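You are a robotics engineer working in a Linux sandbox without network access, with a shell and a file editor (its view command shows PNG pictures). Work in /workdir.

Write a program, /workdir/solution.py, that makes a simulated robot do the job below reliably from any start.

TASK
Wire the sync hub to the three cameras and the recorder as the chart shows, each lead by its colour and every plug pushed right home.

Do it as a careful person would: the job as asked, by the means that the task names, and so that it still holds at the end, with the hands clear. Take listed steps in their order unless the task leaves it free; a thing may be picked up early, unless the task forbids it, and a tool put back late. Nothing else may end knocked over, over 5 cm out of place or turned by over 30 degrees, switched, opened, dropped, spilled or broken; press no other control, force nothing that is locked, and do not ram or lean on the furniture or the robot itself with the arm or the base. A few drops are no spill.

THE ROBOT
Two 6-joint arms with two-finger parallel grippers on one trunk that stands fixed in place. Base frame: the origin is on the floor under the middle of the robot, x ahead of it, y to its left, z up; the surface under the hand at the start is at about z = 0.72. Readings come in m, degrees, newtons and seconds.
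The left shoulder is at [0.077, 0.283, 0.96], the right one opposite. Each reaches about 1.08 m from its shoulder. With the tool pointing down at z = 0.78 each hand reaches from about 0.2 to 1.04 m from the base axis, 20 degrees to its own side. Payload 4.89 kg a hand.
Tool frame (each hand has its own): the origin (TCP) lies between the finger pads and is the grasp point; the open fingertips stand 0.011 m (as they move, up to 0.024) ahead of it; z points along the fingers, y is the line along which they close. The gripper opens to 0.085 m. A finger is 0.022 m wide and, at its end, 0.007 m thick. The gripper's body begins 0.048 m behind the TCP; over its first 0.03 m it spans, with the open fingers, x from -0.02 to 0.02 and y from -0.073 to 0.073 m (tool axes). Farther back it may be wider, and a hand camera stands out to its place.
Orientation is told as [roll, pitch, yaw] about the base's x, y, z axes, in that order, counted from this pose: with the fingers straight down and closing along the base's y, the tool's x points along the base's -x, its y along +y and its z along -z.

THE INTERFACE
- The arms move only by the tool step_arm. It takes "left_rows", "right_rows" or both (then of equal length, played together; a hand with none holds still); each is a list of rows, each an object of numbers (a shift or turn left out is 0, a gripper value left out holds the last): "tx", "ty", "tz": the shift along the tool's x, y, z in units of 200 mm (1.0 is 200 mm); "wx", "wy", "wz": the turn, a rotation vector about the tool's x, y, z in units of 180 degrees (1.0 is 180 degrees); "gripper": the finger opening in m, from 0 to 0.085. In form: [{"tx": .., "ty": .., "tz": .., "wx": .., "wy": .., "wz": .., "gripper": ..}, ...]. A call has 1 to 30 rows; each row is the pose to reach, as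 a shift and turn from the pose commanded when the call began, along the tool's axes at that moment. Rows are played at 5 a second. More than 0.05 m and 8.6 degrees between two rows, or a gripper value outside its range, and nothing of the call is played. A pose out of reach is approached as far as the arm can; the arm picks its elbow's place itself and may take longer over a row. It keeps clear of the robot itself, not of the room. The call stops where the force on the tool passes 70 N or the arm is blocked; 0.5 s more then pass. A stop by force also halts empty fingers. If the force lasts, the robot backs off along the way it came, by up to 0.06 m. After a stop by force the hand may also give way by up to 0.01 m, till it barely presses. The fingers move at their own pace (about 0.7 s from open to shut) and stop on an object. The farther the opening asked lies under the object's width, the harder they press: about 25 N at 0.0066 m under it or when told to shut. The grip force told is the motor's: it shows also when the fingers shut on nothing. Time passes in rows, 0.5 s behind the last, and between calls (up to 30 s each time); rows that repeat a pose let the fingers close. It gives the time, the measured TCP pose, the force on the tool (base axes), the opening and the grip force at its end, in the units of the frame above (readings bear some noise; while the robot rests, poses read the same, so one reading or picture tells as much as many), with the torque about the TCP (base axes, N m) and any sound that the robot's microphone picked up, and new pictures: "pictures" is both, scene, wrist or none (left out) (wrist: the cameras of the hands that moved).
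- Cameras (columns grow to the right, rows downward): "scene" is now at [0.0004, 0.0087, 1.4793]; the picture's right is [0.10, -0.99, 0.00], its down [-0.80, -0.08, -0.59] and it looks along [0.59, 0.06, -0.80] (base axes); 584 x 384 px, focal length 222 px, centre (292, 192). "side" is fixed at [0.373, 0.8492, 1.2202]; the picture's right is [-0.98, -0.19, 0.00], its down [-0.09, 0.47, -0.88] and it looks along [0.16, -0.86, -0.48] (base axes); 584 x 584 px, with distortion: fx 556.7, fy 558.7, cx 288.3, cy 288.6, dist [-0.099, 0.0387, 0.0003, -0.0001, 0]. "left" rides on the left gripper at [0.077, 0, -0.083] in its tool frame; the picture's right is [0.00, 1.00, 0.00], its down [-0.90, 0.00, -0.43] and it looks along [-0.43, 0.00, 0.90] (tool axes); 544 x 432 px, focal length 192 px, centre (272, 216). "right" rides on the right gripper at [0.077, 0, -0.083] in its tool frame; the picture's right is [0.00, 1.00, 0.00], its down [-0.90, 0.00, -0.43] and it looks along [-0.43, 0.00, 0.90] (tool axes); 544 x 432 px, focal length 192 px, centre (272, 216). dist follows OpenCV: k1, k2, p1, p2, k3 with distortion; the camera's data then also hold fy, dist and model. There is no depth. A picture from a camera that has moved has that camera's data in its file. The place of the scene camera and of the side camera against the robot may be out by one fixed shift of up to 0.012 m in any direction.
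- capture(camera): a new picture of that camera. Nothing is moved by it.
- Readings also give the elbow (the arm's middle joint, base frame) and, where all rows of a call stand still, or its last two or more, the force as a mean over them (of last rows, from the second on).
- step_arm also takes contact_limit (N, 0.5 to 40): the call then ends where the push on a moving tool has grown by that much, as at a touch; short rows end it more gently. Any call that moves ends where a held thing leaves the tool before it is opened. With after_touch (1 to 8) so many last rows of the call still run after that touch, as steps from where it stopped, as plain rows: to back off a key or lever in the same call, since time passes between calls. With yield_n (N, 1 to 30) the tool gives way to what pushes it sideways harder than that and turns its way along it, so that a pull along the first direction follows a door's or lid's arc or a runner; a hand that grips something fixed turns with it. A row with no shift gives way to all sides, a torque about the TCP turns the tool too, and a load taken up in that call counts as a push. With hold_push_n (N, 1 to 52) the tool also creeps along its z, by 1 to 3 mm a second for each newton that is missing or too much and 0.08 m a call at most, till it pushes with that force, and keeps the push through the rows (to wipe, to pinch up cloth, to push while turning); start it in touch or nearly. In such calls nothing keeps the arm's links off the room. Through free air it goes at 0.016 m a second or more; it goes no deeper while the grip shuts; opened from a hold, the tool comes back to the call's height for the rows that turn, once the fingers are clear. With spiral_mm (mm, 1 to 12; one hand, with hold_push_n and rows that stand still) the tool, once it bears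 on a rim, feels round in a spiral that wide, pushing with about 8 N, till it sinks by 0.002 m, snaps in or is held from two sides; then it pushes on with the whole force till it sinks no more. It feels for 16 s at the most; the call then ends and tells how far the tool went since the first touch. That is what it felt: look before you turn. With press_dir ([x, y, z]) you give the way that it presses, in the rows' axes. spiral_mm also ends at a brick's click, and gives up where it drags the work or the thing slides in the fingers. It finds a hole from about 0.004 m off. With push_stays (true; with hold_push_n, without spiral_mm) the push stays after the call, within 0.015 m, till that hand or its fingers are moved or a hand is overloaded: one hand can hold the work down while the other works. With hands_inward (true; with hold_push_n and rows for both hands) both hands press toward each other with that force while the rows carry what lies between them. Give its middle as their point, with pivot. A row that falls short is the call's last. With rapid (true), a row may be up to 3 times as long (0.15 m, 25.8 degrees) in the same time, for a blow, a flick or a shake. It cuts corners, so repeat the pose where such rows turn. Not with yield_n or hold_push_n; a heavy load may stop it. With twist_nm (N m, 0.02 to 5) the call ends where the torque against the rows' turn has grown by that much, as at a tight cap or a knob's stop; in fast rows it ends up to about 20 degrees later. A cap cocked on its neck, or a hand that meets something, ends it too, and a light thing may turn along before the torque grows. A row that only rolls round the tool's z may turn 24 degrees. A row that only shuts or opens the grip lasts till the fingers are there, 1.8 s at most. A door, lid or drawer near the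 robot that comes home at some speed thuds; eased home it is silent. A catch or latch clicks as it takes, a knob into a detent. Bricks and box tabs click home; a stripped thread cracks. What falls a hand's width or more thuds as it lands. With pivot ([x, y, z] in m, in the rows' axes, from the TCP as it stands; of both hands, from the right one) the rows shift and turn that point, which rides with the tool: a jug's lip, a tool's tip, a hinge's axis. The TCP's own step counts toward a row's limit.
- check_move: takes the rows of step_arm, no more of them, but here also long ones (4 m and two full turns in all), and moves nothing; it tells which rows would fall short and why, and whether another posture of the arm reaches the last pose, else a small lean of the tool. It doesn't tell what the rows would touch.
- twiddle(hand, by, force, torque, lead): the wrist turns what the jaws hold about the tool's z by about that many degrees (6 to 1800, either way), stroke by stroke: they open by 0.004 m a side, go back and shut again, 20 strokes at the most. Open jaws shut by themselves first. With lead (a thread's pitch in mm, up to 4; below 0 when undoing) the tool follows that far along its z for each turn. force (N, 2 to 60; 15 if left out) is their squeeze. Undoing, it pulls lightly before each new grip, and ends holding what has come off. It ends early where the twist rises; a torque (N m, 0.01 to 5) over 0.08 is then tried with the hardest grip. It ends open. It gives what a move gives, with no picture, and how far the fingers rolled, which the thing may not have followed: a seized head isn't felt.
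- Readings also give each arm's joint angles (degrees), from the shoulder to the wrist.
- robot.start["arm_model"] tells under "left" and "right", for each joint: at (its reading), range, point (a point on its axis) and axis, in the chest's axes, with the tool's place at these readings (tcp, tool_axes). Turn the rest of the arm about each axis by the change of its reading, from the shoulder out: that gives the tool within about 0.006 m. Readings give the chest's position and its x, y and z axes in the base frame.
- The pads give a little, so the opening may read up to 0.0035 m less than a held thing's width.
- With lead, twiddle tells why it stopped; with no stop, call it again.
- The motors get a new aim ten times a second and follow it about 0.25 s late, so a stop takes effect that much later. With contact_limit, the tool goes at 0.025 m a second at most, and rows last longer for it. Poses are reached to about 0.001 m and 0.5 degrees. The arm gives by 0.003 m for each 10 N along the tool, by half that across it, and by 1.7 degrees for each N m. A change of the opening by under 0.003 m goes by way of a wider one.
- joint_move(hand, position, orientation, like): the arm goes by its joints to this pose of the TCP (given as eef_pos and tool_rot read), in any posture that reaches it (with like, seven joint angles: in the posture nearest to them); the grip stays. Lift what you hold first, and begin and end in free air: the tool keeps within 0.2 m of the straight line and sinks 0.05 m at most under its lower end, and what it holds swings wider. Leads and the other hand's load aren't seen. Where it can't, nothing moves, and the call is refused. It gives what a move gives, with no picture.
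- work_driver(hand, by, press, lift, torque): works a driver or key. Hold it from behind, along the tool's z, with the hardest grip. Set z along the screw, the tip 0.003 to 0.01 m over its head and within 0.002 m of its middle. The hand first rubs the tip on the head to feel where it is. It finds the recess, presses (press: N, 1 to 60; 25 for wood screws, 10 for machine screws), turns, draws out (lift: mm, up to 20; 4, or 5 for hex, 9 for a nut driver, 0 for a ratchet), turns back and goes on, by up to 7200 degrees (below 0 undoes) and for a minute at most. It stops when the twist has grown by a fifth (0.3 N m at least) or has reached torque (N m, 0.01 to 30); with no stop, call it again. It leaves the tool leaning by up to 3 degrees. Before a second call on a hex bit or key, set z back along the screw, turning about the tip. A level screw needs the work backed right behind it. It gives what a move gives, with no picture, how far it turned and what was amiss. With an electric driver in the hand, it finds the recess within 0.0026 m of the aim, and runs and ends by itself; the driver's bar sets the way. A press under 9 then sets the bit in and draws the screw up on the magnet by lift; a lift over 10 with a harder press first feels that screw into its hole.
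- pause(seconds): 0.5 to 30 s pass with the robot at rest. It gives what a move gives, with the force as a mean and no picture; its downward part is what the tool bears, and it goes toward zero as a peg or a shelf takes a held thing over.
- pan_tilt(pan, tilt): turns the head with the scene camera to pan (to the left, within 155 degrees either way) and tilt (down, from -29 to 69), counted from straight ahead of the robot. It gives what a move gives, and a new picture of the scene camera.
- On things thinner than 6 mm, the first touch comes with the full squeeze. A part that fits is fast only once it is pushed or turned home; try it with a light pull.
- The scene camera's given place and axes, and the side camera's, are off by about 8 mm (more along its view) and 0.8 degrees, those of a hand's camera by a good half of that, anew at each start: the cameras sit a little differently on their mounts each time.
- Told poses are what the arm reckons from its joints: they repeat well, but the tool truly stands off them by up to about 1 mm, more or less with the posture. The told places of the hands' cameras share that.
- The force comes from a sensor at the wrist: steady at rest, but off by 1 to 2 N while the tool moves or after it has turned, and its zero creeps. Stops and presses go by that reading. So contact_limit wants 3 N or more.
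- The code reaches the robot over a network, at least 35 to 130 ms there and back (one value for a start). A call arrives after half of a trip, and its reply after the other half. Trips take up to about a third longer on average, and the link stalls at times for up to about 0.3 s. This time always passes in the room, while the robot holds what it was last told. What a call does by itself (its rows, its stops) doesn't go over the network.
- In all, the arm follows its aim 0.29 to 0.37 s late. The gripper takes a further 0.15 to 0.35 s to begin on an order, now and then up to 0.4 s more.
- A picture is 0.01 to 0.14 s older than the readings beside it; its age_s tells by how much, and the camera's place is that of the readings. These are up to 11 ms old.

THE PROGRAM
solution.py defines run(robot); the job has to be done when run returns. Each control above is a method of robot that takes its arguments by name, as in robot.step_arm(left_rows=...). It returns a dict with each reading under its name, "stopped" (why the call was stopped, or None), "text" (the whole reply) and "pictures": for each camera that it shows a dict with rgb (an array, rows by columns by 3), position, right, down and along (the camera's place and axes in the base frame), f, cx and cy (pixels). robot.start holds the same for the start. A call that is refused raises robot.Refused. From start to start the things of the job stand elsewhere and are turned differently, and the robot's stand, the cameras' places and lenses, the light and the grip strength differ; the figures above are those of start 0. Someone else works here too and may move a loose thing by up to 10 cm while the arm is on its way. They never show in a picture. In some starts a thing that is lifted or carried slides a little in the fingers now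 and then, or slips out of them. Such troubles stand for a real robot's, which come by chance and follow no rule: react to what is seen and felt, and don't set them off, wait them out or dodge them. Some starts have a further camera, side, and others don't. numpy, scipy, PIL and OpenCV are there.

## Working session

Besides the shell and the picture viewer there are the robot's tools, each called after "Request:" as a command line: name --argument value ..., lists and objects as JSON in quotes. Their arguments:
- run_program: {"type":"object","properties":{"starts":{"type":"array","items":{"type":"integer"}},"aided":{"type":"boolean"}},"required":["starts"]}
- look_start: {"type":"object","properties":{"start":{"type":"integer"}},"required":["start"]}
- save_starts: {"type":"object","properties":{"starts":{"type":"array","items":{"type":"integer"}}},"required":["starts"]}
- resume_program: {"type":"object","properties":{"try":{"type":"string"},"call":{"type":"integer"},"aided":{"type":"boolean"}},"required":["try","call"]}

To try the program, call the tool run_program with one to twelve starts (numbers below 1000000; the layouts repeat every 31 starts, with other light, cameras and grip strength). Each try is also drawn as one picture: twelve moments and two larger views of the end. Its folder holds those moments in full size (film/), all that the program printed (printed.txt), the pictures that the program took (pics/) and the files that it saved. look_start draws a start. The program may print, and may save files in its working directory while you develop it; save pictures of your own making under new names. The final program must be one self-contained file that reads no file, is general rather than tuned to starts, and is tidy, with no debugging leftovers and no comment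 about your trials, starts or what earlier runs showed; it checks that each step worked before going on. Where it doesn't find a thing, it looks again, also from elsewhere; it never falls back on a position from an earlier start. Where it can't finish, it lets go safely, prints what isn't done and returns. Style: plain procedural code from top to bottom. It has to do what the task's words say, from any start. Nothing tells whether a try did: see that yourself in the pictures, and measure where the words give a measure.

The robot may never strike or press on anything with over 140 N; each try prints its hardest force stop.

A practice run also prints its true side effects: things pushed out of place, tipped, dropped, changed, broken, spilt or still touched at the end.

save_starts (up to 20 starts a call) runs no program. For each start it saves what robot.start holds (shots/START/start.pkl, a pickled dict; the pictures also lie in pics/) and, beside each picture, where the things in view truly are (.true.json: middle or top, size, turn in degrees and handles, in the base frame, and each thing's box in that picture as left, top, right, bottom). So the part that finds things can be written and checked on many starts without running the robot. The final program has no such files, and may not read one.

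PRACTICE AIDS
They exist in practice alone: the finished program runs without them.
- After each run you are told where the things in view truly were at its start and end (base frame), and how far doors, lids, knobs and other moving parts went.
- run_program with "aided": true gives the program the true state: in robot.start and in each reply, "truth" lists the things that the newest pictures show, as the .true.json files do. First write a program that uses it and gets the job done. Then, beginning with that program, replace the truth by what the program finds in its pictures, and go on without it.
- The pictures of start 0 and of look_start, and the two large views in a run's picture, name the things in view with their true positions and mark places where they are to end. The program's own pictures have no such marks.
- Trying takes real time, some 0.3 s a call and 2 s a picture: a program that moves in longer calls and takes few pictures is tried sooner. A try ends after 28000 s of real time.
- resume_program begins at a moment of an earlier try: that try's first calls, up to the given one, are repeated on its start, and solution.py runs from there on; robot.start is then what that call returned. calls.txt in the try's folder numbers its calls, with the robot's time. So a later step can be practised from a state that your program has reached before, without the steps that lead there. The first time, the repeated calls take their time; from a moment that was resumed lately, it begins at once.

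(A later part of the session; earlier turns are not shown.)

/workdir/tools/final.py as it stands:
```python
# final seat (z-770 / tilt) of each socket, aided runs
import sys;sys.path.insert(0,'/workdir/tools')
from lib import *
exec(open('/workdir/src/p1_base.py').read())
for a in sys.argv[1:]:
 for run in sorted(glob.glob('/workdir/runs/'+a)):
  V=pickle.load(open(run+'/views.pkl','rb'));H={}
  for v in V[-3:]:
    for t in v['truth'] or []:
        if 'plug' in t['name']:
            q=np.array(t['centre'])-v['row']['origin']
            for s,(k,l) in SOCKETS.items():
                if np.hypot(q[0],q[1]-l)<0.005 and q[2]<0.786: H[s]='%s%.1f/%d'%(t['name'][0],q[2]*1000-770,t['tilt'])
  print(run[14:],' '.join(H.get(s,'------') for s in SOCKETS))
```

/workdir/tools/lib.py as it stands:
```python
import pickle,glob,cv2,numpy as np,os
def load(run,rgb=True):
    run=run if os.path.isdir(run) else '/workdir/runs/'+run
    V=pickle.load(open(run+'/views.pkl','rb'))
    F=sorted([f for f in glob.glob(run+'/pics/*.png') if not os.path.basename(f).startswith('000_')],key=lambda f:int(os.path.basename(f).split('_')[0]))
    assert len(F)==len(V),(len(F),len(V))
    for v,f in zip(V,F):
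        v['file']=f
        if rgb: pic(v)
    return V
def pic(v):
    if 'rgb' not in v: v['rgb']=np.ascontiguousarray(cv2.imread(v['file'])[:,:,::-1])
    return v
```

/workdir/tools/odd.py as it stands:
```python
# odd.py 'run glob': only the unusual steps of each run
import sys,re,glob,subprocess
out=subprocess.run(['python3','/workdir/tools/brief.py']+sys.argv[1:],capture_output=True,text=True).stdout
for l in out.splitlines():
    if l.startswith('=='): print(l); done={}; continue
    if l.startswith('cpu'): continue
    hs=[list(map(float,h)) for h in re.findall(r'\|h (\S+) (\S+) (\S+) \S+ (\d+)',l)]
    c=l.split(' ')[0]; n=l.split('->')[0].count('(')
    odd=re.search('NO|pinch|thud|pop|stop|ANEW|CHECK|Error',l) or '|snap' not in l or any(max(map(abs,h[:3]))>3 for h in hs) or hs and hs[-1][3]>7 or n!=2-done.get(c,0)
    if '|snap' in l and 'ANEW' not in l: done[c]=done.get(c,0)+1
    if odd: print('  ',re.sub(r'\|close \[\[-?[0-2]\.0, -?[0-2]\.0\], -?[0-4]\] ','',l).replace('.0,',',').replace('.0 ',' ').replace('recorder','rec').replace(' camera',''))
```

Request:
run_program --starts '[89,90,91,92,94,95,96,97,98,99,100,101]' --aided true

```text
start 89: the program ran to its end; ended at 531 s after 297 calls; force stops 0; side effects: none; picture: runs/018_start89/film.png
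truly, at the start (base frame, m): red sync lead middle [0.552, -0.239, 0.723]; red plug middle [0.575, 0.009, 0.727], turned -5.0 degrees; red plug middle [0.529, -0.487, 0.727], turned 175.0 degrees; white sync lead middle [0.605, -0.15, 0.723]; white plug middle [0.622, 0.096, 0.727], turned -4.0 degrees; white plug middle [0.589, -0.396, 0.727], turned 176.0 degrees; yellow sync lead middle [0.641, -0.058, 0.723]; yellow plug middle [0.636, 0.191, 0.727], turned 1.0 degrees; yellow plug middle [0.647, -0.307, 0.727], turned -179.0 degrees; black sync lead middle [0.715, -0.079, 0.724]; black plug middle [0.72, 0.167, 0.727], turned 1.0 degrees; black plug middle [0.73, -0.324, 0.727], turned -177.0 degrees; green sync lead middle [0.726, -0.229, 0.723]; green plug middle [0.748, 0.013, 0.727], turned 8.0 degrees; green plug middle [0.697, -0.473, 0.727], turned 180.0 degrees; round bubble level middle [0.625, 0.247, 0.729], turned 0.0 degrees
truly, at the end (base frame, m): red sync lead middle [0.875, -0.024, 0.81]; red plug middle [0.817, 0.11, 0.775], turned 60.0 degrees; red plug middle [0.817, -0.107, 0.775], turned -180.0 degrees; white sync lead middle [0.861, -0.271, 0.787]; white plug middle [0.818, -0.398, 0.778], turned 179.0 degrees; white plug middle [0.816, -0.193, 0.778], turned 1.0 degrees; yellow sync lead middle [0.88, -0.179, 0.833]; yellow plug middle [0.817, -0.064, 0.775], turned 1.0 degrees; yellow plug middle [0.817, -0.317, 0.775], turned 120.0 degrees; black sync lead middle [0.842, -0.309, 0.816]; black plug middle [0.817, -0.236, 0.777], turned 1.0 degrees; black plug middle [0.817, -0.443, 0.777], turned 120.0 degrees; green sync lead middle [0.869, -0.089, 0.798]; green plug middle [0.817, -0.15, 0.775], turned -180.0 degrees; green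 plug middle [0.817, 0.02, 0.775], turned 60.0 degrees; white pattern block middle [0.561, 0.375, 0.732], turned -90.0 degrees
All five leads are plugged in.

start 90: the program ran to its end; ended at 569 s after 308 calls; force stops 0; side effects: none; picture: runs/018_start90/film.png
truly, at the start (base frame, m): red sync lead middle [0.506, -0.033, 0.723]; red plug middle [0.463, 0.212, 0.727], turned 10.0 degrees; red plug middle [0.549, -0.278, 0.727], turned -170.0 degrees; white sync lead middle [0.575, 0.13, 0.723]; white plug middle [0.573, 0.377, 0.727], turned 1.0 degrees; white plug middle [0.579, -0.116, 0.727], turned -179.0 degrees; yellow sync lead middle [0.601, 0.015, 0.723]; yellow plug middle [0.586, 0.263, 0.727], turned 3.0 degrees; yellow plug middle [0.617, -0.234, 0.727], turned -177.0 degrees; black sync lead middle [0.661, 0.173, 0.723]; black plug middle [0.679, 0.418, 0.727], turned -7.0 degrees; black plug middle [0.643, -0.073, 0.727], turned 176.0 degrees; green sync lead middle [0.702, 0.041, 0.723]; green plug middle [0.713, 0.289, 0.727], turned -12.0 degrees; green plug middle [0.718, -0.206, 0.727], turned -176.0 degrees; round bubble level middle [0.575, 0.497, 0.729], turned 0.0 degrees
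truly, at the end (base frame, m): red sync lead middle [0.804, 0.224, 0.842]; red plug middle [0.767, 0.143, 0.775], turned 180.0 degrees; red plug middle [0.767, 0.36, 0.775], turned 61.0 degrees; white sync lead middle [0.809, -0.024, 0.788]; white plug middle [0.767, 0.057, 0.778], turned -1.0 degrees; white plug middle [0.767, -0.148, 0.778], turned 179.0 degrees; yellow sync lead middle [0.834, 0.07, 0.836]; yellow plug middle [0.767, 0.186, 0.775], turned 1.0 degrees; yellow plug middle [0.767, -0.067, 0.775], turned 121.0 degrees; black sync lead middle [0.787, -0.06, 0.799]; black plug middle [0.766, 0.014, 0.777], turned 0.0 degrees; black plug middle [0.767, -0.193, 0.777], turned 120.0 degrees; green sync lead middle [0.813, 0.18, 0.78]; green plug middle [0.767, 0.27, 0.775], turned 61.0 degrees; green plug middle [0.767, 0.1, 0.775], turned -91.0 degrees; white pattern block middle [0.511, 0.625, 0.732], turned -90.0 degrees
All five leads are plugged in.

start 91: the program ran to its end; ended at 533 s after 296 calls; force stops 0; side effects: none; picture: runs/018_start91/film.png
truly, at the start (base frame, m): red sync lead middle [0.463, -0.004, 0.723]; red plug middle [0.504, 0.241, 0.727], turned -9.0 degrees; red plug middle [0.423, -0.25, 0.727], turned 171.0 degrees; white sync lead middle [0.602, -0.017, 0.723]; white plug middle [0.563, 0.227, 0.727], turned 10.0 degrees; white plug middle [0.661, -0.255, 0.728], turned -159.0 degrees; yellow sync lead middle [0.675, -0.138, 0.724]; yellow plug middle [0.717, 0.104, 0.727], turned 0.0 degrees; yellow plug middle [0.608, -0.376, 0.727], turned 169.0 degrees; black sync lead middle [0.685, 0.116, 0.723]; black plug middle [0.713, 0.359, 0.727], turned -7.0 degrees; black plug middle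 [0.652, -0.128, 0.727], turned 177.0 degrees; green sync lead middle [0.675, 0.023, 0.724]; green plug middle [0.667, 0.271, 0.727], turned 0.0 degrees; green plug middle [0.677, -0.221, 0.727], turned 168.0 degrees; brass thumb nut middle [0.638, 0.461, 0.728], turned 0.0 degrees
truly, at the end (base frame, m): red sync lead middle [0.826, 0.131, 0.803]; red plug middle [0.767, 0.26, 0.775], turned 60.0 degrees; red plug middle [0.767, 0.043, 0.775], turned 180.0 degrees; white sync lead middle [0.817, -0.124, 0.782]; white plug middle [0.767, -0.247, 0.778], turned 179.0 degrees; white plug middle [0.767, -0.043, 0.778], turned 0.0 degrees; yellow sync lead middle [0.835, -0.036, 0.824]; yellow plug middle [0.767, 0.086, 0.775], turned -1.0 degrees; yellow plug middle [0.767, -0.167, 0.775], turned 120.0 degrees; black sync lead middle [0.788, -0.163, 0.8]; black plug middle [0.766, -0.086, 0.777], turned 0.0 degrees; black plug middle [0.767, -0.293, 0.777], turned 121.0 degrees; green sync lead middle [0.83, 0.063, 0.803]; green plug middle [0.767, 0.17, 0.775], turned 61.0 degrees; green plug middle [0.767, 0.0, 0.775], turned 179.0 degrees; white pattern block middle [0.511, 0.525, 0.732], turned -90.0 degrees
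All five leads are plugged in.

start 92: the program ran to its end; ended at 526 s after 298 calls; force stops 0; side effects: none; picture: runs/018_start92/film.png
truly, at the start (base frame, m): red sync lead middle [0.558, -0.022, 0.723]; red plug middle [0.57, 0.227, 0.727], turned -3.0 degrees; red plug middle [0.545, -0.271, 0.727], turned 177.0 degrees; white sync lead middle [0.513, 0.051, 0.723]; white plug middle [0.543, 0.296, 0.727], turned -7.0 degrees; white plug middle [0.485, -0.194, 0.727], turned 173.0 degrees; yellow sync lead middle [0.68, 0.193, 0.724]; yellow plug middle [0.729, 0.433, 0.727], turned -4.0 degrees; yellow plug middle [0.616, -0.042, 0.727], turned 173.0 degrees; black sync lead middle [0.688, 0.153, 0.724]; black plug middle [0.68, 0.398, 0.727], turned 0.0 degrees; black plug middle [0.665, -0.091, 0.727], turned 168.0 degrees; green sync lead middle [0.684, 0.068, 0.723]; green plug middle [0.696, 0.307, 0.728], turned 16.0 degrees; green plug middle [0.641, -0.174, 0.727], turned 176.0 degrees; round bubble level middle [0.575, 0.497, 0.729], turned 0.0 degrees
truly, at the end (base frame, m): red sync lead middle [0.812, 0.223, 0.831]; red plug middle [0.767, 0.143, 0.775], turned 179.0 degrees; red plug middle [0.767, 0.36, 0.775], turned 60.0 degrees; white sync lead middle [0.814, -0.018, 0.79]; white plug middle [0.767, -0.147, 0.778], turned -180.0 degrees; white plug middle [0.767, 0.057, 0.778], turned 0.0 degrees; yellow sync lead middle [0.824, 0.048, 0.814]; yellow plug middle [0.767, 0.186, 0.775], turned 90.0 degrees; yellow plug middle [0.767, -0.067, 0.775], turned -60.0 degrees; black sync lead middle [0.78, -0.086, 0.794]; black plug middle [0.766, 0.014, 0.778], turned 0.0 degrees; black plug middle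 [0.767, -0.193, 0.777], turned 30.0 degrees; green sync lead middle [0.816, 0.165, 0.788]; green plug middle [0.767, 0.1, 0.775], turned -180.0 degrees; green plug middle [0.767, 0.27, 0.775], turned 59.0 degrees; white pattern block middle [0.511, 0.625, 0.732], turned -90.0 degrees
All five leads are plugged in.

start 94: the program ran to its end; ended at 515 s after 300 calls; force stops 0; side effects: none; picture: runs/018_start94/film.png
truly, at the start (base frame, m): red sync lead middle [0.467, -0.045, 0.723]; red plug middle [0.474, 0.204, 0.727], turned -2.0 degrees; red plug middle [0.46, -0.294, 0.727], turned 178.0 degrees; white sync lead middle [0.527, -0.039, 0.723]; white plug middle [0.523, 0.208, 0.727], turned 3.0 degrees; white plug middle [0.528, -0.285, 0.727], turned 180.0 degrees; yellow sync lead middle [0.551, 0.092, 0.723]; yellow plug middle [0.542, 0.341, 0.727], turned 12.0 degrees; yellow plug middle [0.549, -0.157, 0.727], turned -179.0 degrees; black sync lead middle [0.627, 0.188, 0.724]; black plug middle [0.673, 0.43, 0.727], turned -11.0 degrees; black plug middle [0.581, -0.053, 0.727], turned 169.0 degrees; green sync lead middle [0.636, 0.136, 0.723]; green plug middle [0.602, 0.382, 0.727], turned -4.0 degrees; green plug middle [0.662, -0.109, 0.727], turned 179.0 degrees; yellow pattern block middle [0.461, 0.447, 0.732], turned -86.0 degrees
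truly, at the end (base frame, m): red sync lead middle [0.755, 0.174, 0.843]; red plug middle [0.717, 0.31, 0.775], turned 60.0 degrees; red plug middle [0.717, 0.093, 0.775], turned -180.0 degrees; white sync lead middle [0.758, -0.073, 0.788]; white plug middle [0.717, 0.007, 0.778], turned 1.0 degrees; white plug middle [0.717, -0.197, 0.778], turned -180.0 degrees; yellow sync lead middle [0.784, 0.017, 0.839]; yellow plug middle [0.717, 0.136, 0.775], turned 0.0 degrees; yellow plug middle [0.717, -0.117, 0.775], turned 120.0 degrees; black sync lead middle [0.738, -0.112, 0.8]; black plug middle [0.716, -0.036, 0.777], turned 0.0 degrees; black plug middle [0.717, -0.243, 0.777], turned 120.0 degrees; green sync lead middle [0.775, 0.116, 0.801]; green plug middle [0.717, 0.22, 0.775], turned 60.0 degrees; green plug middle [0.717, 0.05, 0.775], turned -180.0 degrees; white pattern block middle [0.461, 0.575, 0.732], turned -90.0 degrees
All five leads are plugged in.

start 95: the program ran to its end; ended at 541 s after 309 calls; force stops 1, the hardest at 70 N; side effects: none; picture: runs/018_start95/film.png
truly, at the start (base frame, m): red sync lead middle [0.674, -0.33, 0.724]; red plug middle [0.606, -0.092, 0.727], turned 12.0 degrees; red plug middle [0.736, -0.569, 0.727], turned -166.0 degrees; white sync lead middle [0.653, -0.138, 0.724]; white plug middle [0.678, 0.106, 0.727], turned -1.0 degrees; white plug middle [0.578, -0.369, 0.727], turned 150.0 degrees; yellow sync lead middle [0.687, -0.263, 0.724]; yellow plug middle [0.635, -0.027, 0.728], turned 26.0 degrees; yellow plug middle [0.663, -0.506, 0.727], turned 168.0 degrees; black sync lead middle [0.737, -0.158, 0.723]; black plug middle [0.726, 0.088, 0.727], turned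 6.0 degrees; black plug middle [0.748, -0.405, 0.727], turned -177.0 degrees; green sync lead middle [0.784, -0.227, 0.723]; green plug middle [0.767, 0.022, 0.727], turned 4.0 degrees; green plug middle [0.8, -0.475, 0.727], turned -176.0 degrees; yellow pattern block middle [0.611, 0.197, 0.732], turned -86.0 degrees
truly, at the end (base frame, m): red sync lead middle [0.925, -0.072, 0.811]; red plug middle [0.867, 0.06, 0.775], turned 60.0 degrees; red plug middle [0.867, -0.157, 0.775], turned -180.0 degrees; white sync lead middle [0.912, -0.317, 0.783]; white plug middle [0.868, -0.446, 0.778], turned -180.0 degrees; white plug middle [0.867, -0.243, 0.778], turned 1.0 degrees; yellow sync lead middle [0.931, -0.229, 0.833]; yellow plug middle [0.867, -0.114, 0.775], turned 0.0 degrees; yellow plug middle [0.867, -0.367, 0.775], turned 120.0 degrees; black sync lead middle [0.893, -0.355, 0.82]; black plug middle [0.867, -0.286, 0.777], turned 3.0 degrees; black plug middle [0.867, -0.493, 0.777], turned 120.0 degrees; green sync lead middle [0.927, -0.139, 0.809]; green plug middle [0.867, -0.03, 0.775], turned 59.0 degrees; green plug middle [0.867, -0.2, 0.775], turned 179.0 degrees; white pattern block middle [0.611, 0.325, 0.732], turned -90.0 degrees
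All five leads are plugged in.

start 96: the program ran to its end; ended at 518 s after 320 calls; force stops 0; side effects: none; picture: runs/018_start96/film.png
truly, at the start (base frame, m): red sync lead middle [0.51, 0.037, 0.723]; red plug middle [0.514, 0.286, 0.727], turned -1.0 degrees; red plug middle [0.506, -0.212, 0.727], turned 179.0 degrees; white sync lead middle [0.576, 0.083, 0.723]; white plug middle [0.585, 0.33, 0.727], turned -2.0 degrees; white plug middle [0.569, -0.163, 0.727], turned 178.0 degrees; yellow sync lead middle [0.613, -0.062, 0.723]; yellow plug middle [0.606, 0.186, 0.727], turned 2.0 degrees; yellow plug middle [0.622, -0.311, 0.727], turned -178.0 degrees; black sync lead middle [0.695, 0.089, 0.723]; black plug middle [0.722, 0.331, 0.727], turned -1.0 degrees; black plug middle [0.667, -0.152, 0.727], turned -176.0 degrees; green sync lead middle [0.699, -0.064, 0.724]; green plug middle [0.677, 0.183, 0.728], turned 7.0 degrees; green plug middle [0.709, -0.312, 0.727], turned -176.0 degrees; brass thumb nut middle [0.638, 0.461, 0.728], turned 0.0 degrees
truly, at the end (base frame, m): red sync lead middle [0.835, 0.132, 0.828]; red plug middle [0.767, 0.26, 0.775], turned 59.0 degrees; red plug middle [0.767, 0.043, 0.775], turned 179.0 degrees; white sync lead middle [0.808, -0.123, 0.788]; white plug middle [0.767, -0.043, 0.778], turned 1.0 degrees; white plug middle [0.767, -0.247, 0.778], turned 179.0 degrees; yellow sync lead middle [0.836, -0.035, 0.838]; yellow plug middle [0.767, 0.086, 0.775], turned -1.0 degrees; yellow plug middle [0.767, -0.167, 0.775], turned 119.0 degrees; black sync lead middle [0.792, -0.153, 0.819]; black plug middle [0.766, -0.086, 0.778], turned -1.0 degrees; black plug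 middle [0.766, -0.293, 0.778], turned 120.0 degrees; green sync lead middle [0.827, 0.063, 0.805]; green plug middle [0.767, 0.17, 0.775], turned 61.0 degrees; green plug middle [0.767, 0.0, 0.775], turned 180.0 degrees; white pattern block middle [0.511, 0.525, 0.732], turned -90.0 degrees
All five leads are plugged in.

start 97: the program ran to its end; ended at 1109 s after 612 calls; force stops 0; side effects: none; picture: runs/018_start97/film.png
truly, at the start (base frame, m): red sync lead middle [0.469, -0.034, 0.723]; red plug middle [0.465, 0.215, 0.727], turned 1.0 degrees; red plug middle [0.473, -0.283, 0.727], turned -179.0 degrees; white sync lead middle [0.523, 0.058, 0.723]; white plug middle [0.507, 0.305, 0.727], turned 4.0 degrees; white plug middle [0.54, -0.187, 0.727], turned -176.0 degrees; yellow sync lead middle [0.637, -0.153, 0.724]; yellow plug middle [0.575, 0.085, 0.727], turned 7.0 degrees; yellow plug middle [0.705, -0.392, 0.727], turned -167.0 degrees; black sync lead middle [0.621, 0.016, 0.723]; black plug middle [0.596, 0.26, 0.727], turned 5.0 degrees; black plug middle [0.639, -0.229, 0.727], turned -170.0 degrees; green sync lead middle [0.677, -0.072, 0.723]; green plug middle [0.685, 0.178, 0.727], turned -5.0 degrees; green plug middle [0.648, -0.316, 0.728], turned 161.0 degrees; yellow pattern block middle [0.511, 0.397, 0.732], turned -86.0 degrees
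truly, at the end (base frame, m): red sync lead middle [0.803, 0.122, 0.846]; red plug middle [0.767, 0.26, 0.775], turned 60.0 degrees; red plug middle [0.767, 0.043, 0.775], turned -179.0 degrees; white sync lead middle [0.808, -0.123, 0.789]; white plug middle [0.767, -0.043, 0.778], turned 0.0 degrees; white plug middle [0.768, -0.247, 0.778], turned 179.0 degrees; yellow sync lead middle [0.747, -0.015, 0.786]; yellow plug middle [0.767, 0.086, 0.775], turned 91.0 degrees; yellow plug middle [0.767, -0.167, 0.775], turned -149.0 degrees; black sync lead middle [0.803, -0.161, 0.802]; black plug middle [0.766, -0.086, 0.778], turned 1.0 degrees; black plug middle [0.767, -0.293, 0.777], turned 121.0 degrees; green sync lead middle [0.815, 0.064, 0.784]; green plug middle [0.767, 0.0, 0.775], turned -179.0 degrees; green plug middle [0.767, 0.17, 0.775], turned 60.0 degrees; white pattern block middle [0.511, 0.525, 0.732], turned -90.0 degrees
All five leads are plugged in.

start 98: the program ran to its end; ended at 533 s after 309 calls; force stops 0; side effects: none; picture: runs/018_start98/film.png
truly, at the start (base frame, m): red sync lead middle [0.462, -0.004, 0.723]; red plug middle [0.434, 0.244, 0.727], turned 7.0 degrees; red plug middle [0.498, -0.25, 0.727], turned -166.0 degrees; white sync lead middle [0.49, 0.089, 0.723]; white plug middle [0.486, 0.336, 0.727], turned 1.0 degrees; white plug middle [0.495, -0.156, 0.727], turned 179.0 degrees; yellow sync lead middle [0.544, -0.012, 0.723]; yellow plug middle [0.556, 0.237, 0.727], turned -2.0 degrees; yellow plug middle [0.535, -0.261, 0.727], turned 178.0 degrees; black sync lead middle [0.607, 0.135, 0.723]; black plug middle [0.598, 0.381, 0.727], turned 2.0 degrees; black plug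 middle [0.616, -0.112, 0.727], turned -178.0 degrees; green sync lead middle [0.631, 0.03, 0.723]; green plug middle [0.616, 0.279, 0.727], turned 3.0 degrees; green plug middle [0.644, -0.219, 0.727], turned -177.0 degrees; wiring chart middle [0.882, 0.084, 0.853], turned -92.0 degrees
truly, at the end (base frame, m): red sync lead middle [0.789, 0.183, 0.833]; red plug middle [0.717, 0.31, 0.775], turned 59.0 degrees; red plug middle [0.717, 0.093, 0.775], turned -180.0 degrees; white sync lead middle [0.761, -0.071, 0.783]; white plug middle [0.717, -0.197, 0.778], turned 179.0 degrees; white plug middle [0.717, 0.007, 0.778], turned 1.0 degrees; yellow sync lead middle [0.783, 0.022, 0.835]; yellow plug middle [0.717, 0.136, 0.775], turned 1.0 degrees; yellow plug middle [0.717, -0.117, 0.775], turned 121.0 degrees; black sync lead middle [0.737, -0.109, 0.799]; black plug middle [0.716, -0.036, 0.777], turned -1.0 degrees; black plug middle [0.716, -0.243, 0.778], turned 119.0 degrees; green sync lead middle [0.775, 0.112, 0.801]; green plug middle [0.717, 0.22, 0.775], turned 60.0 degrees; green plug middle [0.717, 0.05, 0.775], turned -180.0 degrees; white pattern block middle [0.461, 0.575, 0.732], turned -90.0 degrees
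All five leads are plugged in.

start 99: the program ran to its end; ended at 588 s after 320 calls; force stops 0; side effects: none; picture: runs/018_start99/film.png
truly, at the start (base frame, m): red sync lead middle [0.428, 0.03, 0.723]; red plug middle [0.398, 0.278, 0.727], turned 7.0 degrees; red plug middle [0.457, -0.217, 0.727], turned -173.0 degrees; white sync lead middle [0.559, 0.113, 0.724]; white plug middle [0.539, 0.357, 0.727], turned 1.0 degrees; white plug middle [0.587, -0.128, 0.728], turned -168.0 degrees; yellow sync lead middle [0.566, -0.005, 0.723]; yellow plug middle [0.563, 0.242, 0.728], turned -6.0 degrees; yellow plug middle [0.58, -0.253, 0.727], turned -177.0 degrees; black sync lead middle [0.613, 0.221, 0.723]; black plug middle [0.61, 0.468, 0.727], turned 1.0 degrees; black plug middle [0.616, -0.026, 0.727], turned -180.0 degrees; green sync lead middle [0.634, 0.04, 0.723]; green plug middle [0.639, 0.29, 0.727], turned -2.0 degrees; green plug middle [0.623, -0.208, 0.727], turned 178.0 degrees; round bubble level middle [0.525, 0.497, 0.729], turned 0.0 degrees
truly, at the end (base frame, m): red sync lead middle [0.756, 0.223, 0.839]; red plug middle [0.717, 0.36, 0.775], turned 59.0 degrees; red plug middle [0.717, 0.143, 0.775], turned 179.0 degrees; white sync lead middle [0.759, -0.02, 0.788]; white plug middle [0.717, 0.057, 0.778], turned -1.0 degrees; white plug middle [0.717, -0.147, 0.778], turned 179.0 degrees; yellow sync lead middle [0.783, 0.07, 0.834]; yellow plug middle [0.717, 0.186, 0.775], turned 0.0 degrees; yellow plug middle [0.717, -0.067, 0.775], turned 120.0 degrees; black sync lead middle [0.737, -0.059, 0.8]; black plug middle [0.717, 0.014, 0.777], turned -1.0 degrees; black plug middle [0.716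, -0.194, 0.778], turned 120.0 degrees; green sync lead middle [0.77, 0.157, 0.804]; green plug middle [0.717, 0.1, 0.775], turned 180.0 degrees; green plug middle [0.717, 0.27, 0.775], turned 59.0 degrees; white pattern block middle [0.461, 0.625, 0.732], turned -90.0 degrees
All five leads are plugged in.

start 100: the program ran to its end; ended at 534 s after 311 calls; force stops 0; side effects: none; picture: runs/018_start100/film.png
truly, at the start (base frame, m): red sync lead middle [0.607, -0.391, 0.723]; red plug middle [0.573, -0.144, 0.727], turned 8.0 degrees; red plug middle [0.642, -0.637, 0.727], turned -172.0 degrees; white sync lead middle [0.67, -0.243, 0.723]; white plug middle [0.688, 0.004, 0.727], turned -4.0 degrees; white plug middle [0.653, -0.488, 0.728], turned 176.0 degrees; yellow sync lead middle [0.729, -0.362, 0.724]; yellow plug middle [0.707, -0.117, 0.727], turned 3.0 degrees; yellow plug middle [0.738, -0.609, 0.727], turned -178.0 degrees; black sync lead middle [0.722, -0.219, 0.723]; black plug middle [0.727, 0.022, 0.727], turned 11.0 degrees; black plug middle [0.654, -0.453, 0.736], turned 158.0 degrees; green sync lead middle [0.805, -0.307, 0.723]; green plug middle [0.786, -0.058, 0.727], turned 4.0 degrees; green plug middle [0.822, -0.555, 0.727], turned -176.0 degrees; yellow pattern block middle [0.611, 0.097, 0.732], turned -86.0 degrees
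truly, at the end (base frame, m): red sync lead middle [0.929, -0.168, 0.809]; red plug middle [0.867, -0.257, 0.775], turned 180.0 degrees; red plug middle [0.867, -0.04, 0.775], turned 60.0 degrees; white sync lead middle [0.916, -0.425, 0.782]; white plug middle [0.867, -0.547, 0.778], turned 179.0 degrees; white plug middle [0.867, -0.343, 0.778], turned 1.0 degrees; yellow sync lead middle [0.935, -0.331, 0.831]; yellow plug middle [0.867, -0.214, 0.775], turned 1.0 degrees; yellow plug middle [0.867, -0.467, 0.775], turned 120.0 degrees; black sync lead middle [0.887, -0.46, 0.799]; black plug middle [0.866, -0.386, 0.778], turned 0.0 degrees; black plug middle [0.867, -0.593, 0.777], turned 120.0 degrees; green sync lead middle [0.918, -0.217, 0.78]; green plug middle [0.867, -0.13, 0.775], turned 60.0 degrees; green plug middle [0.867, -0.3, 0.775], turned -89.0 degrees; white pattern block middle [0.611, 0.225, 0.732], turned -90.0 degrees
All five leads are plugged in.

start 101: the program ran to its end; ended at 531 s after 301 calls; force stops 2, the hardest at 70 N; side effects: none; picture: runs/018_start101/film.png
truly, at the start (base frame, m): red sync lead middle [0.582, -0.12, 0.723]; red plug middle [0.575, 0.129, 0.727], turned 1.0 degrees; red plug middle [0.588, -0.369, 0.727], turned -179.0 degrees; white sync lead middle [0.675, -0.261, 0.723]; white plug middle [0.662, -0.015, 0.727], turned 3.0 degrees; white plug middle [0.688, -0.507, 0.727], turned -177.0 degrees; yellow sync lead middle [0.727, -0.318, 0.725]; yellow plug middle [0.657, -0.082, 0.731], turned 21.0 degrees; yellow plug middle [0.756, -0.564, 0.727], turned -179.0 degrees; black sync lead middle [0.717, -0.2, 0.723]; black plug middle [0.721, 0.045, 0.727], turned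 1.0 degrees; black plug middle [0.725, -0.444, 0.727], turned -172.0 degrees; green sync lead middle [0.785, -0.189, 0.723]; green plug middle [0.807, 0.059, 0.727], turned -5.0 degrees; green plug middle [0.762, -0.437, 0.727], turned 175.0 degrees; yellow pattern block middle [0.611, 0.197, 0.732], turned -86.0 degrees
truly, at the end (base frame, m): red sync lead middle [0.927, -0.072, 0.81]; red plug middle [0.867, 0.06, 0.775], turned 60.0 degrees; red plug middle [0.867, -0.157, 0.775], turned 179.0 degrees; white sync lead middle [0.909, -0.322, 0.788]; white plug middle [0.867, -0.243, 0.778], turned 1.0 degrees; white plug middle [0.868, -0.447, 0.778], turned -180.0 degrees; yellow sync lead middle [0.936, -0.234, 0.837]; yellow plug middle [0.867, -0.114, 0.775], turned 1.0 degrees; yellow plug middle [0.867, -0.367, 0.775], turned 121.0 degrees; black sync lead middle [0.888, -0.362, 0.8]; black plug middle [0.866, -0.286, 0.777], turned 0.0 degrees; black plug middle [0.867, -0.493, 0.777], turned 121.0 degrees; green sync lead middle [0.921, -0.141, 0.8]; green plug middle [0.867, -0.2, 0.776], turned -179.0 degrees; green plug middle [0.867, -0.03, 0.775], turned 60.0 degrees; white pattern block middle [0.611, 0.325, 0.732], turned -90.0 degrees
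All five leads are plugged in.
```

```bash
cd /workdir; rm -rf v/src_018; cp -r src v/src_018; python3 tools/final.py '018_*'; for s in 95 101; do grep -B3 -A3 "STOP" runs/018_start$s/log.txt | grep -v view | grep -B3 -A3 -P "STOP(?!.*(changed by as much|sank and|snap))" | cut -c1-210|head -24; echo; done;  python3 tools/odd.py '018_start97' | cut -c1-300
```

```text
018_start100 r5.0/1 g5.0/0 y5.0/0 r5.0/1 g5.0/1 w8.0/1 b8.0/2 y5.0/0 w8.0/1 b7.0/2
018_start101 r5.0/0 g5.0/0 y5.0/1 r5.0/1 g6.0/1 w8.0/1 b7.0/2 y5.0/1 w8.0/1 b7.0/1
018_start89 r5.0/0 g5.0/1 y5.0/1 r5.0/0 g5.0/1 w8.0/3 b7.0/1 y5.0/0 w8.0/3 b7.0/1
018_start90 r5.0/0 g5.0/0 y5.0/1 r5.0/0 g5.0/1 w8.0/1 b7.0/2 y5.0/1 w8.0/2 b7.0/1
018_start91 r5.0/0 g5.0/0 y5.0/0 r5.0/1 g5.0/0 w8.0/0 b7.0/2 y5.0/0 w8.0/1 b7.0/1
018_start92 r5.0/1 g5.0/0 y5.0/1 r5.0/0 g5.0/0 w8.0/0 b8.0/2 y5.0/0 w8.0/0 b7.0/0
018_start94 r5.0/1 g5.0/0 y5.0/1 r5.0/0 g5.0/1 w8.0/2 b7.0/2 y5.0/0 w8.0/1 b7.0/1
018_start95 r5.0/1 g5.0/1 y5.0/0 r5.0/1 g5.0/1 w8.0/0 b7.0/1 y5.0/0 w8.0/2 b7.0/1
018_start96 r5.0/1 g5.0/0 y5.0/1 r5.0/1 g5.0/1 w8.0/2 b8.0/2 y5.0/1 w8.0/1 b8.0/2
018_start97 r5.0/0 g5.0/1 y5.0/0 r5.0/1 g5.0/0 w8.0/1 b8.0/3 y5.0/0 w8.0/3 b7.0/1
018_start98 r5.0/1 g5.0/0 y5.0/1 r5.0/1 g5.0/1 w8.0/2 b7.0/2 y5.0/1 w8.0/1 b8.0/2
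018_start99 r5.0/1 g5.0/0 y5.0/0 r5.0/1 g5.0/1 w8.0/1 b7.0/1 y5.0/0 w8.0/1 b8.0/3
  RESULT black hub power snap [-0.2223, -0.6175, 1.6442]
  #298 t524 push_down<insert r [847.7, -286.4, 795.3] [-0.8, -37.7, 3.9] F[-6.8, 0.3, 20.5] w14.9  
  #299 t526 set_grip<deliver r [847.7, -286.5, 795.3] [-0.7, -37.7, 3.8] F[0.1, 0.6, 0.3] w27.6  
  #300 t527 deliver<plug_in r [848.7, -286.1, 788.0] [-0.2, -35.5, 1.5] F[-0.2, 0.8, 1.1] w28.1  STOP row 1 (right hand): the force on the tool passed its limit at 70 N (the reading
  #301 t528 set_grip<deliver r [848.6, -286.1, 788.5] [-0.3, -35.6, 1.5] F[0.3, -0.1, 2.0] w15.1  
  #302 t530 push_down<press_home r [848.3, -286.1, 788.2] [-0.3, -36.4, 1.6] F[-2.9, -0.3, 20.5] w15.1  
  #303 t532 set_grip<let_go r [848.2, -286.1, 788.2] [-0.3, -36.4, 1.6] F[0.4, 1.4, 0.4] w27.6  

  RESULT red hub Y snap [0.0591, 0.5544, -1.3178]
  #179 t310 push_down<insert r [846.6, -156.7, 792.2] [-0.4, -38.0, -0.1] F[-5.9, -1.6, 19.3] w14.9  
  #180 t312 set_grip<deliver r [846.6, -156.8, 792.2] [-0.4, -38.0, -0.2] F[0.3, -0.8, -0.5] w28.1  
  #181 t313 deliver<plug_in r [848.0, -156.5, 788.1] [0.0, -36.2, -0.2] F[-0.1, -0.7, 0.1] w28.1  STOP row 1 (right hand): the force on the tool passed its limit at 70 N (the reading
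  #182 t314 set_grip<deliver r [848.0, -156.9, 788.5] [-0.1, -36.3, -0.2] F[0.8, -1.3, 1.3] w14.9  
  #183 t316 push_down<press_home r [847.6, -156.9, 788.2] [0.0, -37.0, -0.3] F[-3.1, -1.7, 19.7] w14.9  
  #184 t319 set_grip<let_go r [847.6, -156.9, 788.2] [0.0, -36.9, -0.3] F[-0.3, -0.1, 0.1] w28.1  
--
  RESULT black hub power snap [-0.6825, 0.4547, 0.8582]
  #290 t513 push_down<insert r [846.0, -286.0, 794.0] [-0.1, -37.8, -0.1] F[-5.7, -0.7, 20.0] w14.9  
  #291 t515 set_grip<deliver r [846.0, -285.9, 794.0] [-0.1, -37.7, -0.1] F[0.2, -0.7, 0.8] w28.1  
  #292 t516 deliver<plug_in r [847.4, -285.9, 787.8] [0.0, -35.8, 0.1] F[0.4, 0.8, -0.2] w28.1  STOP row 1 (right hand): the force on the tool passed its limit at 70 N (the reading
  #293 t518 set_grip<deliver r [847.2, -286.3, 788.1] [-0.1, -35.8, 0.1] F[0.4, -1.5, 2.2] w14.9  
  #294 t520 push_down<press_home r [847.0, -286.3, 787.9] [-0.1, -36.4, 0.1] F[-2.3, -1.5, 20.9] w14.9  
  #295 t522 set_grip<let_go r [847.0, -286.2, 787.9] [-0.1, -36.3, 0.1] F[0.2, 0.0, 0.7] w28.1  

== 018_start97
   yellow [([-.06,-.39],-73),([-.19,.08],95)] -> table right 30 Lv65#185 |h 0.3 0 0.3 7 90 |h 2.2 0.8 0.7 120 14 |NOSNAP [-1.6, 5.3, 12.7] |h 0.9 -0.3 2.1 121 24 |h 1.1 0.6 2.5 121 24 |NOSNAP [-7.9, 2.2, 11.3] |h 1.3 0 3.7 120 30 |h 0.9 0.8 3.2 120 29 |NOSNAP rock 5 10.6 |NOSNAP rock 5 9.2 |NOSNAP r
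   yellow [([-.26,-.06],105)] -> hub X right 0 Lv101#286 |NOTSEEN
   yellow [([-.25,-.06],103)] -> hub X left 0 Lv107#295 |NOTSEEN
   yellow [([-.26,-.06],104)] -> hub X right 0 Lv113#304 |NOTSEEN
   yellow [([-.26,-.06],103)] -> hub X left 0 Lv117#310 |NOTSEEN
   yellow [([-.26,-.06],105)] |ANEW table [#324 carry<lay_anew pop] |h -0.4 0.1 0.3 -150 1 |snap [-1.1, -0.5, -1.3]
   yellow [([-.27,-.08],111)] -> hub X right 0 Lv132#348 |NOTSEEN
   yellow [([-.27,-.08],110)] -> hub X left 0 Lv136#354 |NOTSEEN
   yellow [([-.27,-.08],110)] -> hub X right 0 Lv140#360 |NOTSEEN
   black [([-.35,-.16],167)] -> hub power right 0 Lv154#396 |h 0.5 -0 0.6 -119 90 |h 1.6 0.6 0.3 0 1 |NOSNAP rock 5 2.7 |NOSNAP rock 5 2.5 |NOSNAP rock 6 4.2 |NOSNAP rock -8 5.9 |NOSNAP rock -8 3.3 |NOSNAP rock -5 -0 |NOSNAP rock -5 -2.1 |NOSNAP [-8.9, 1.2, -4.5] |h -2.5 0.1 -0.5 -2 16 |h -2.1 0.4 0
   black [([-.34,-.16],169)] -> hub power right 0 Lv176#469 |h -0.4 0.2 0.2 -6 85 |h -0.2 -0 0.1 0 2 |NOSNAP rock 5 2.1 |NOSNAP rock 5 2.2 |NOSNAP rock 6 3.8 |NOSNAP rock -8 4.4 |NOSNAP rock -8 2.7 |NOSNAP rock -5 -0.8 |NOSNAP rock -5 -2.2 |NOSNAP [-4, 1.3, -4.4] |h -2.7 0 1.6 -3 9 |h -2.3 -0.3 1.6 
   black [([-.35,-.16],-179)] -> hub power right 0 Lv198#543 |h -0.2 -0.3 3.6 11 79 |h 0.7 0.8 2.6 1 10 |NOSNAP rock 5 2.8 |NOSNAP rock 5 3.8 |NOSNAP rock 6 3.6 |NOSNAP rock -8 4.6 |NOSNAP rock -8 2.4 |NOSNAP rock -5 -0.3 |NOSNAP rock -5 -2.5 |NOSNAP [-6.6, -2.3, -4.7] |h -3.3 -0 1.5 3 18 |h -2.9 0.
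```

```bash
cd /workdir; grep -h " deliver<plug_in" runs/018_start9[0-2]/log.txt | awk '{print $7}' | tr '\n' ' '; echo; grep -n "view\|RESULT\|close" runs/018_start97/log.txt | sed -n '78,135p' | cut -c1-60 | sed 's/ \+/ /g' | tr '\n' ';'; python3 tools/show.py 018_start97 4 0.8 70 71 73 100 102 133 153 158
```

```text
787.7] 787.6] 787.5] 787.9] 787.9] 787.8] 787.6] 787.9] 787.8] 787.7] 787.9] 787.5] 787.9] 787.8] 787.9] 787.8] 787.9] 787.7] 787.8] 787.5] 787.7] 787.4] 787.1] 787.4] 787.4] 787.3] 787.7] 787.3] 787.7] 787.6] 
190: #159 view 57 side peek<wire_lead;194: #161 view 58 left plug_in<wire_lead;196: #163 view 59 left grasp<plug_in;197: close [[-1.0, -0.0], 0];201: #167 view 60 left held<plug_in;206: #171 view 61 left held<insert;208: #172 view 62 side peek<insert;211: RESULT red hub Y snap [-1.2136, 0.4738, -1.2045];219: #182 t297 views_from<survey l [585.0, 199.7, 1010.9] [;220: #183 view 63 left views_from<survey;221: #184 view 64 right views_from<survey;222: #185 view 65 side peek<wire_lead;226: #187 view 66 right plug_in<wire_lead;228: #189 view 67 right grasp<plug_in;229: close [[-0.0, 1.0], 0];233: #193 view 68 right held<plug_in;236: #195 view 69 side peek<lay_out;239: #198 view 70 side peek<lay_out;242: #201 view 71 right held<insert;244: #202 view 72 side peek<insert;247: RESULT yellow table camera NOSNAP [-1.685, 5.3331, 12.;248: #205 view 73 right held<insert;250: #206 view 74 side peek<insert;253: #209 view 75 right held<insert;255: #210 view 76 side peek<insert;258: RESULT yellow table camera NOSNAP [-7.985, 2.2331, 11.;259: #213 view 77 right held<insert;261: #214 view 78 side peek<insert;264: #217 view 79 right held<insert;266: #218 view 80 side peek<insert;283: RESULT yellow table camera NOSNAP [5.915, 6.2331, -6.7;284: #228 view 81 right held<insert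;286: #229 view 82 side peek<insert;289: #232 view 83 right held<insert;291: #233 view 84 side peek<insert;308: RESULT yellow table camera NOSNAP [-7.385, -11.4669, -;309: #243 view 85 right held<insert;311: #244 view 86 side peek<insert;318: #251 t458 views_from<survey l [585.7, 199.6, 1011.0] [;319: #252 view 87 left views_from<survey;320: #253 view 88 right views_from<survey;321: #254 view 89 side peek<wire_lead;325: #256 view 90 right plug_in<wire_lead;327: #258 view 91 right grasp<plug_in;328: close [[-1.0, 0.0], 0];332: #262 view 92 right held<plug_in;335: #264 view 93 side peek<lay_out;337: #266 view 94 side peek<lay_out;340: #269 view 95 right held<insert;342: #270 view 96 side peek<insert;345: RESULT yellow table camera snap [-1.5505, -0.331, -1.3;353: #280 t512 views_from<survey l [585.9, 199.1, 1011.3] [;354: #281 view 97 left views_from<survey;355: #282 view 98 right views_from<survey;356: #283 t514 views_from<survey l [516.3, 109.4, 940.6] [0;357: #284 view 99 left views_from<survey;358: #285 view 100 right views_from<survey;359: #286 view 101 side peek<wire_lead;
```

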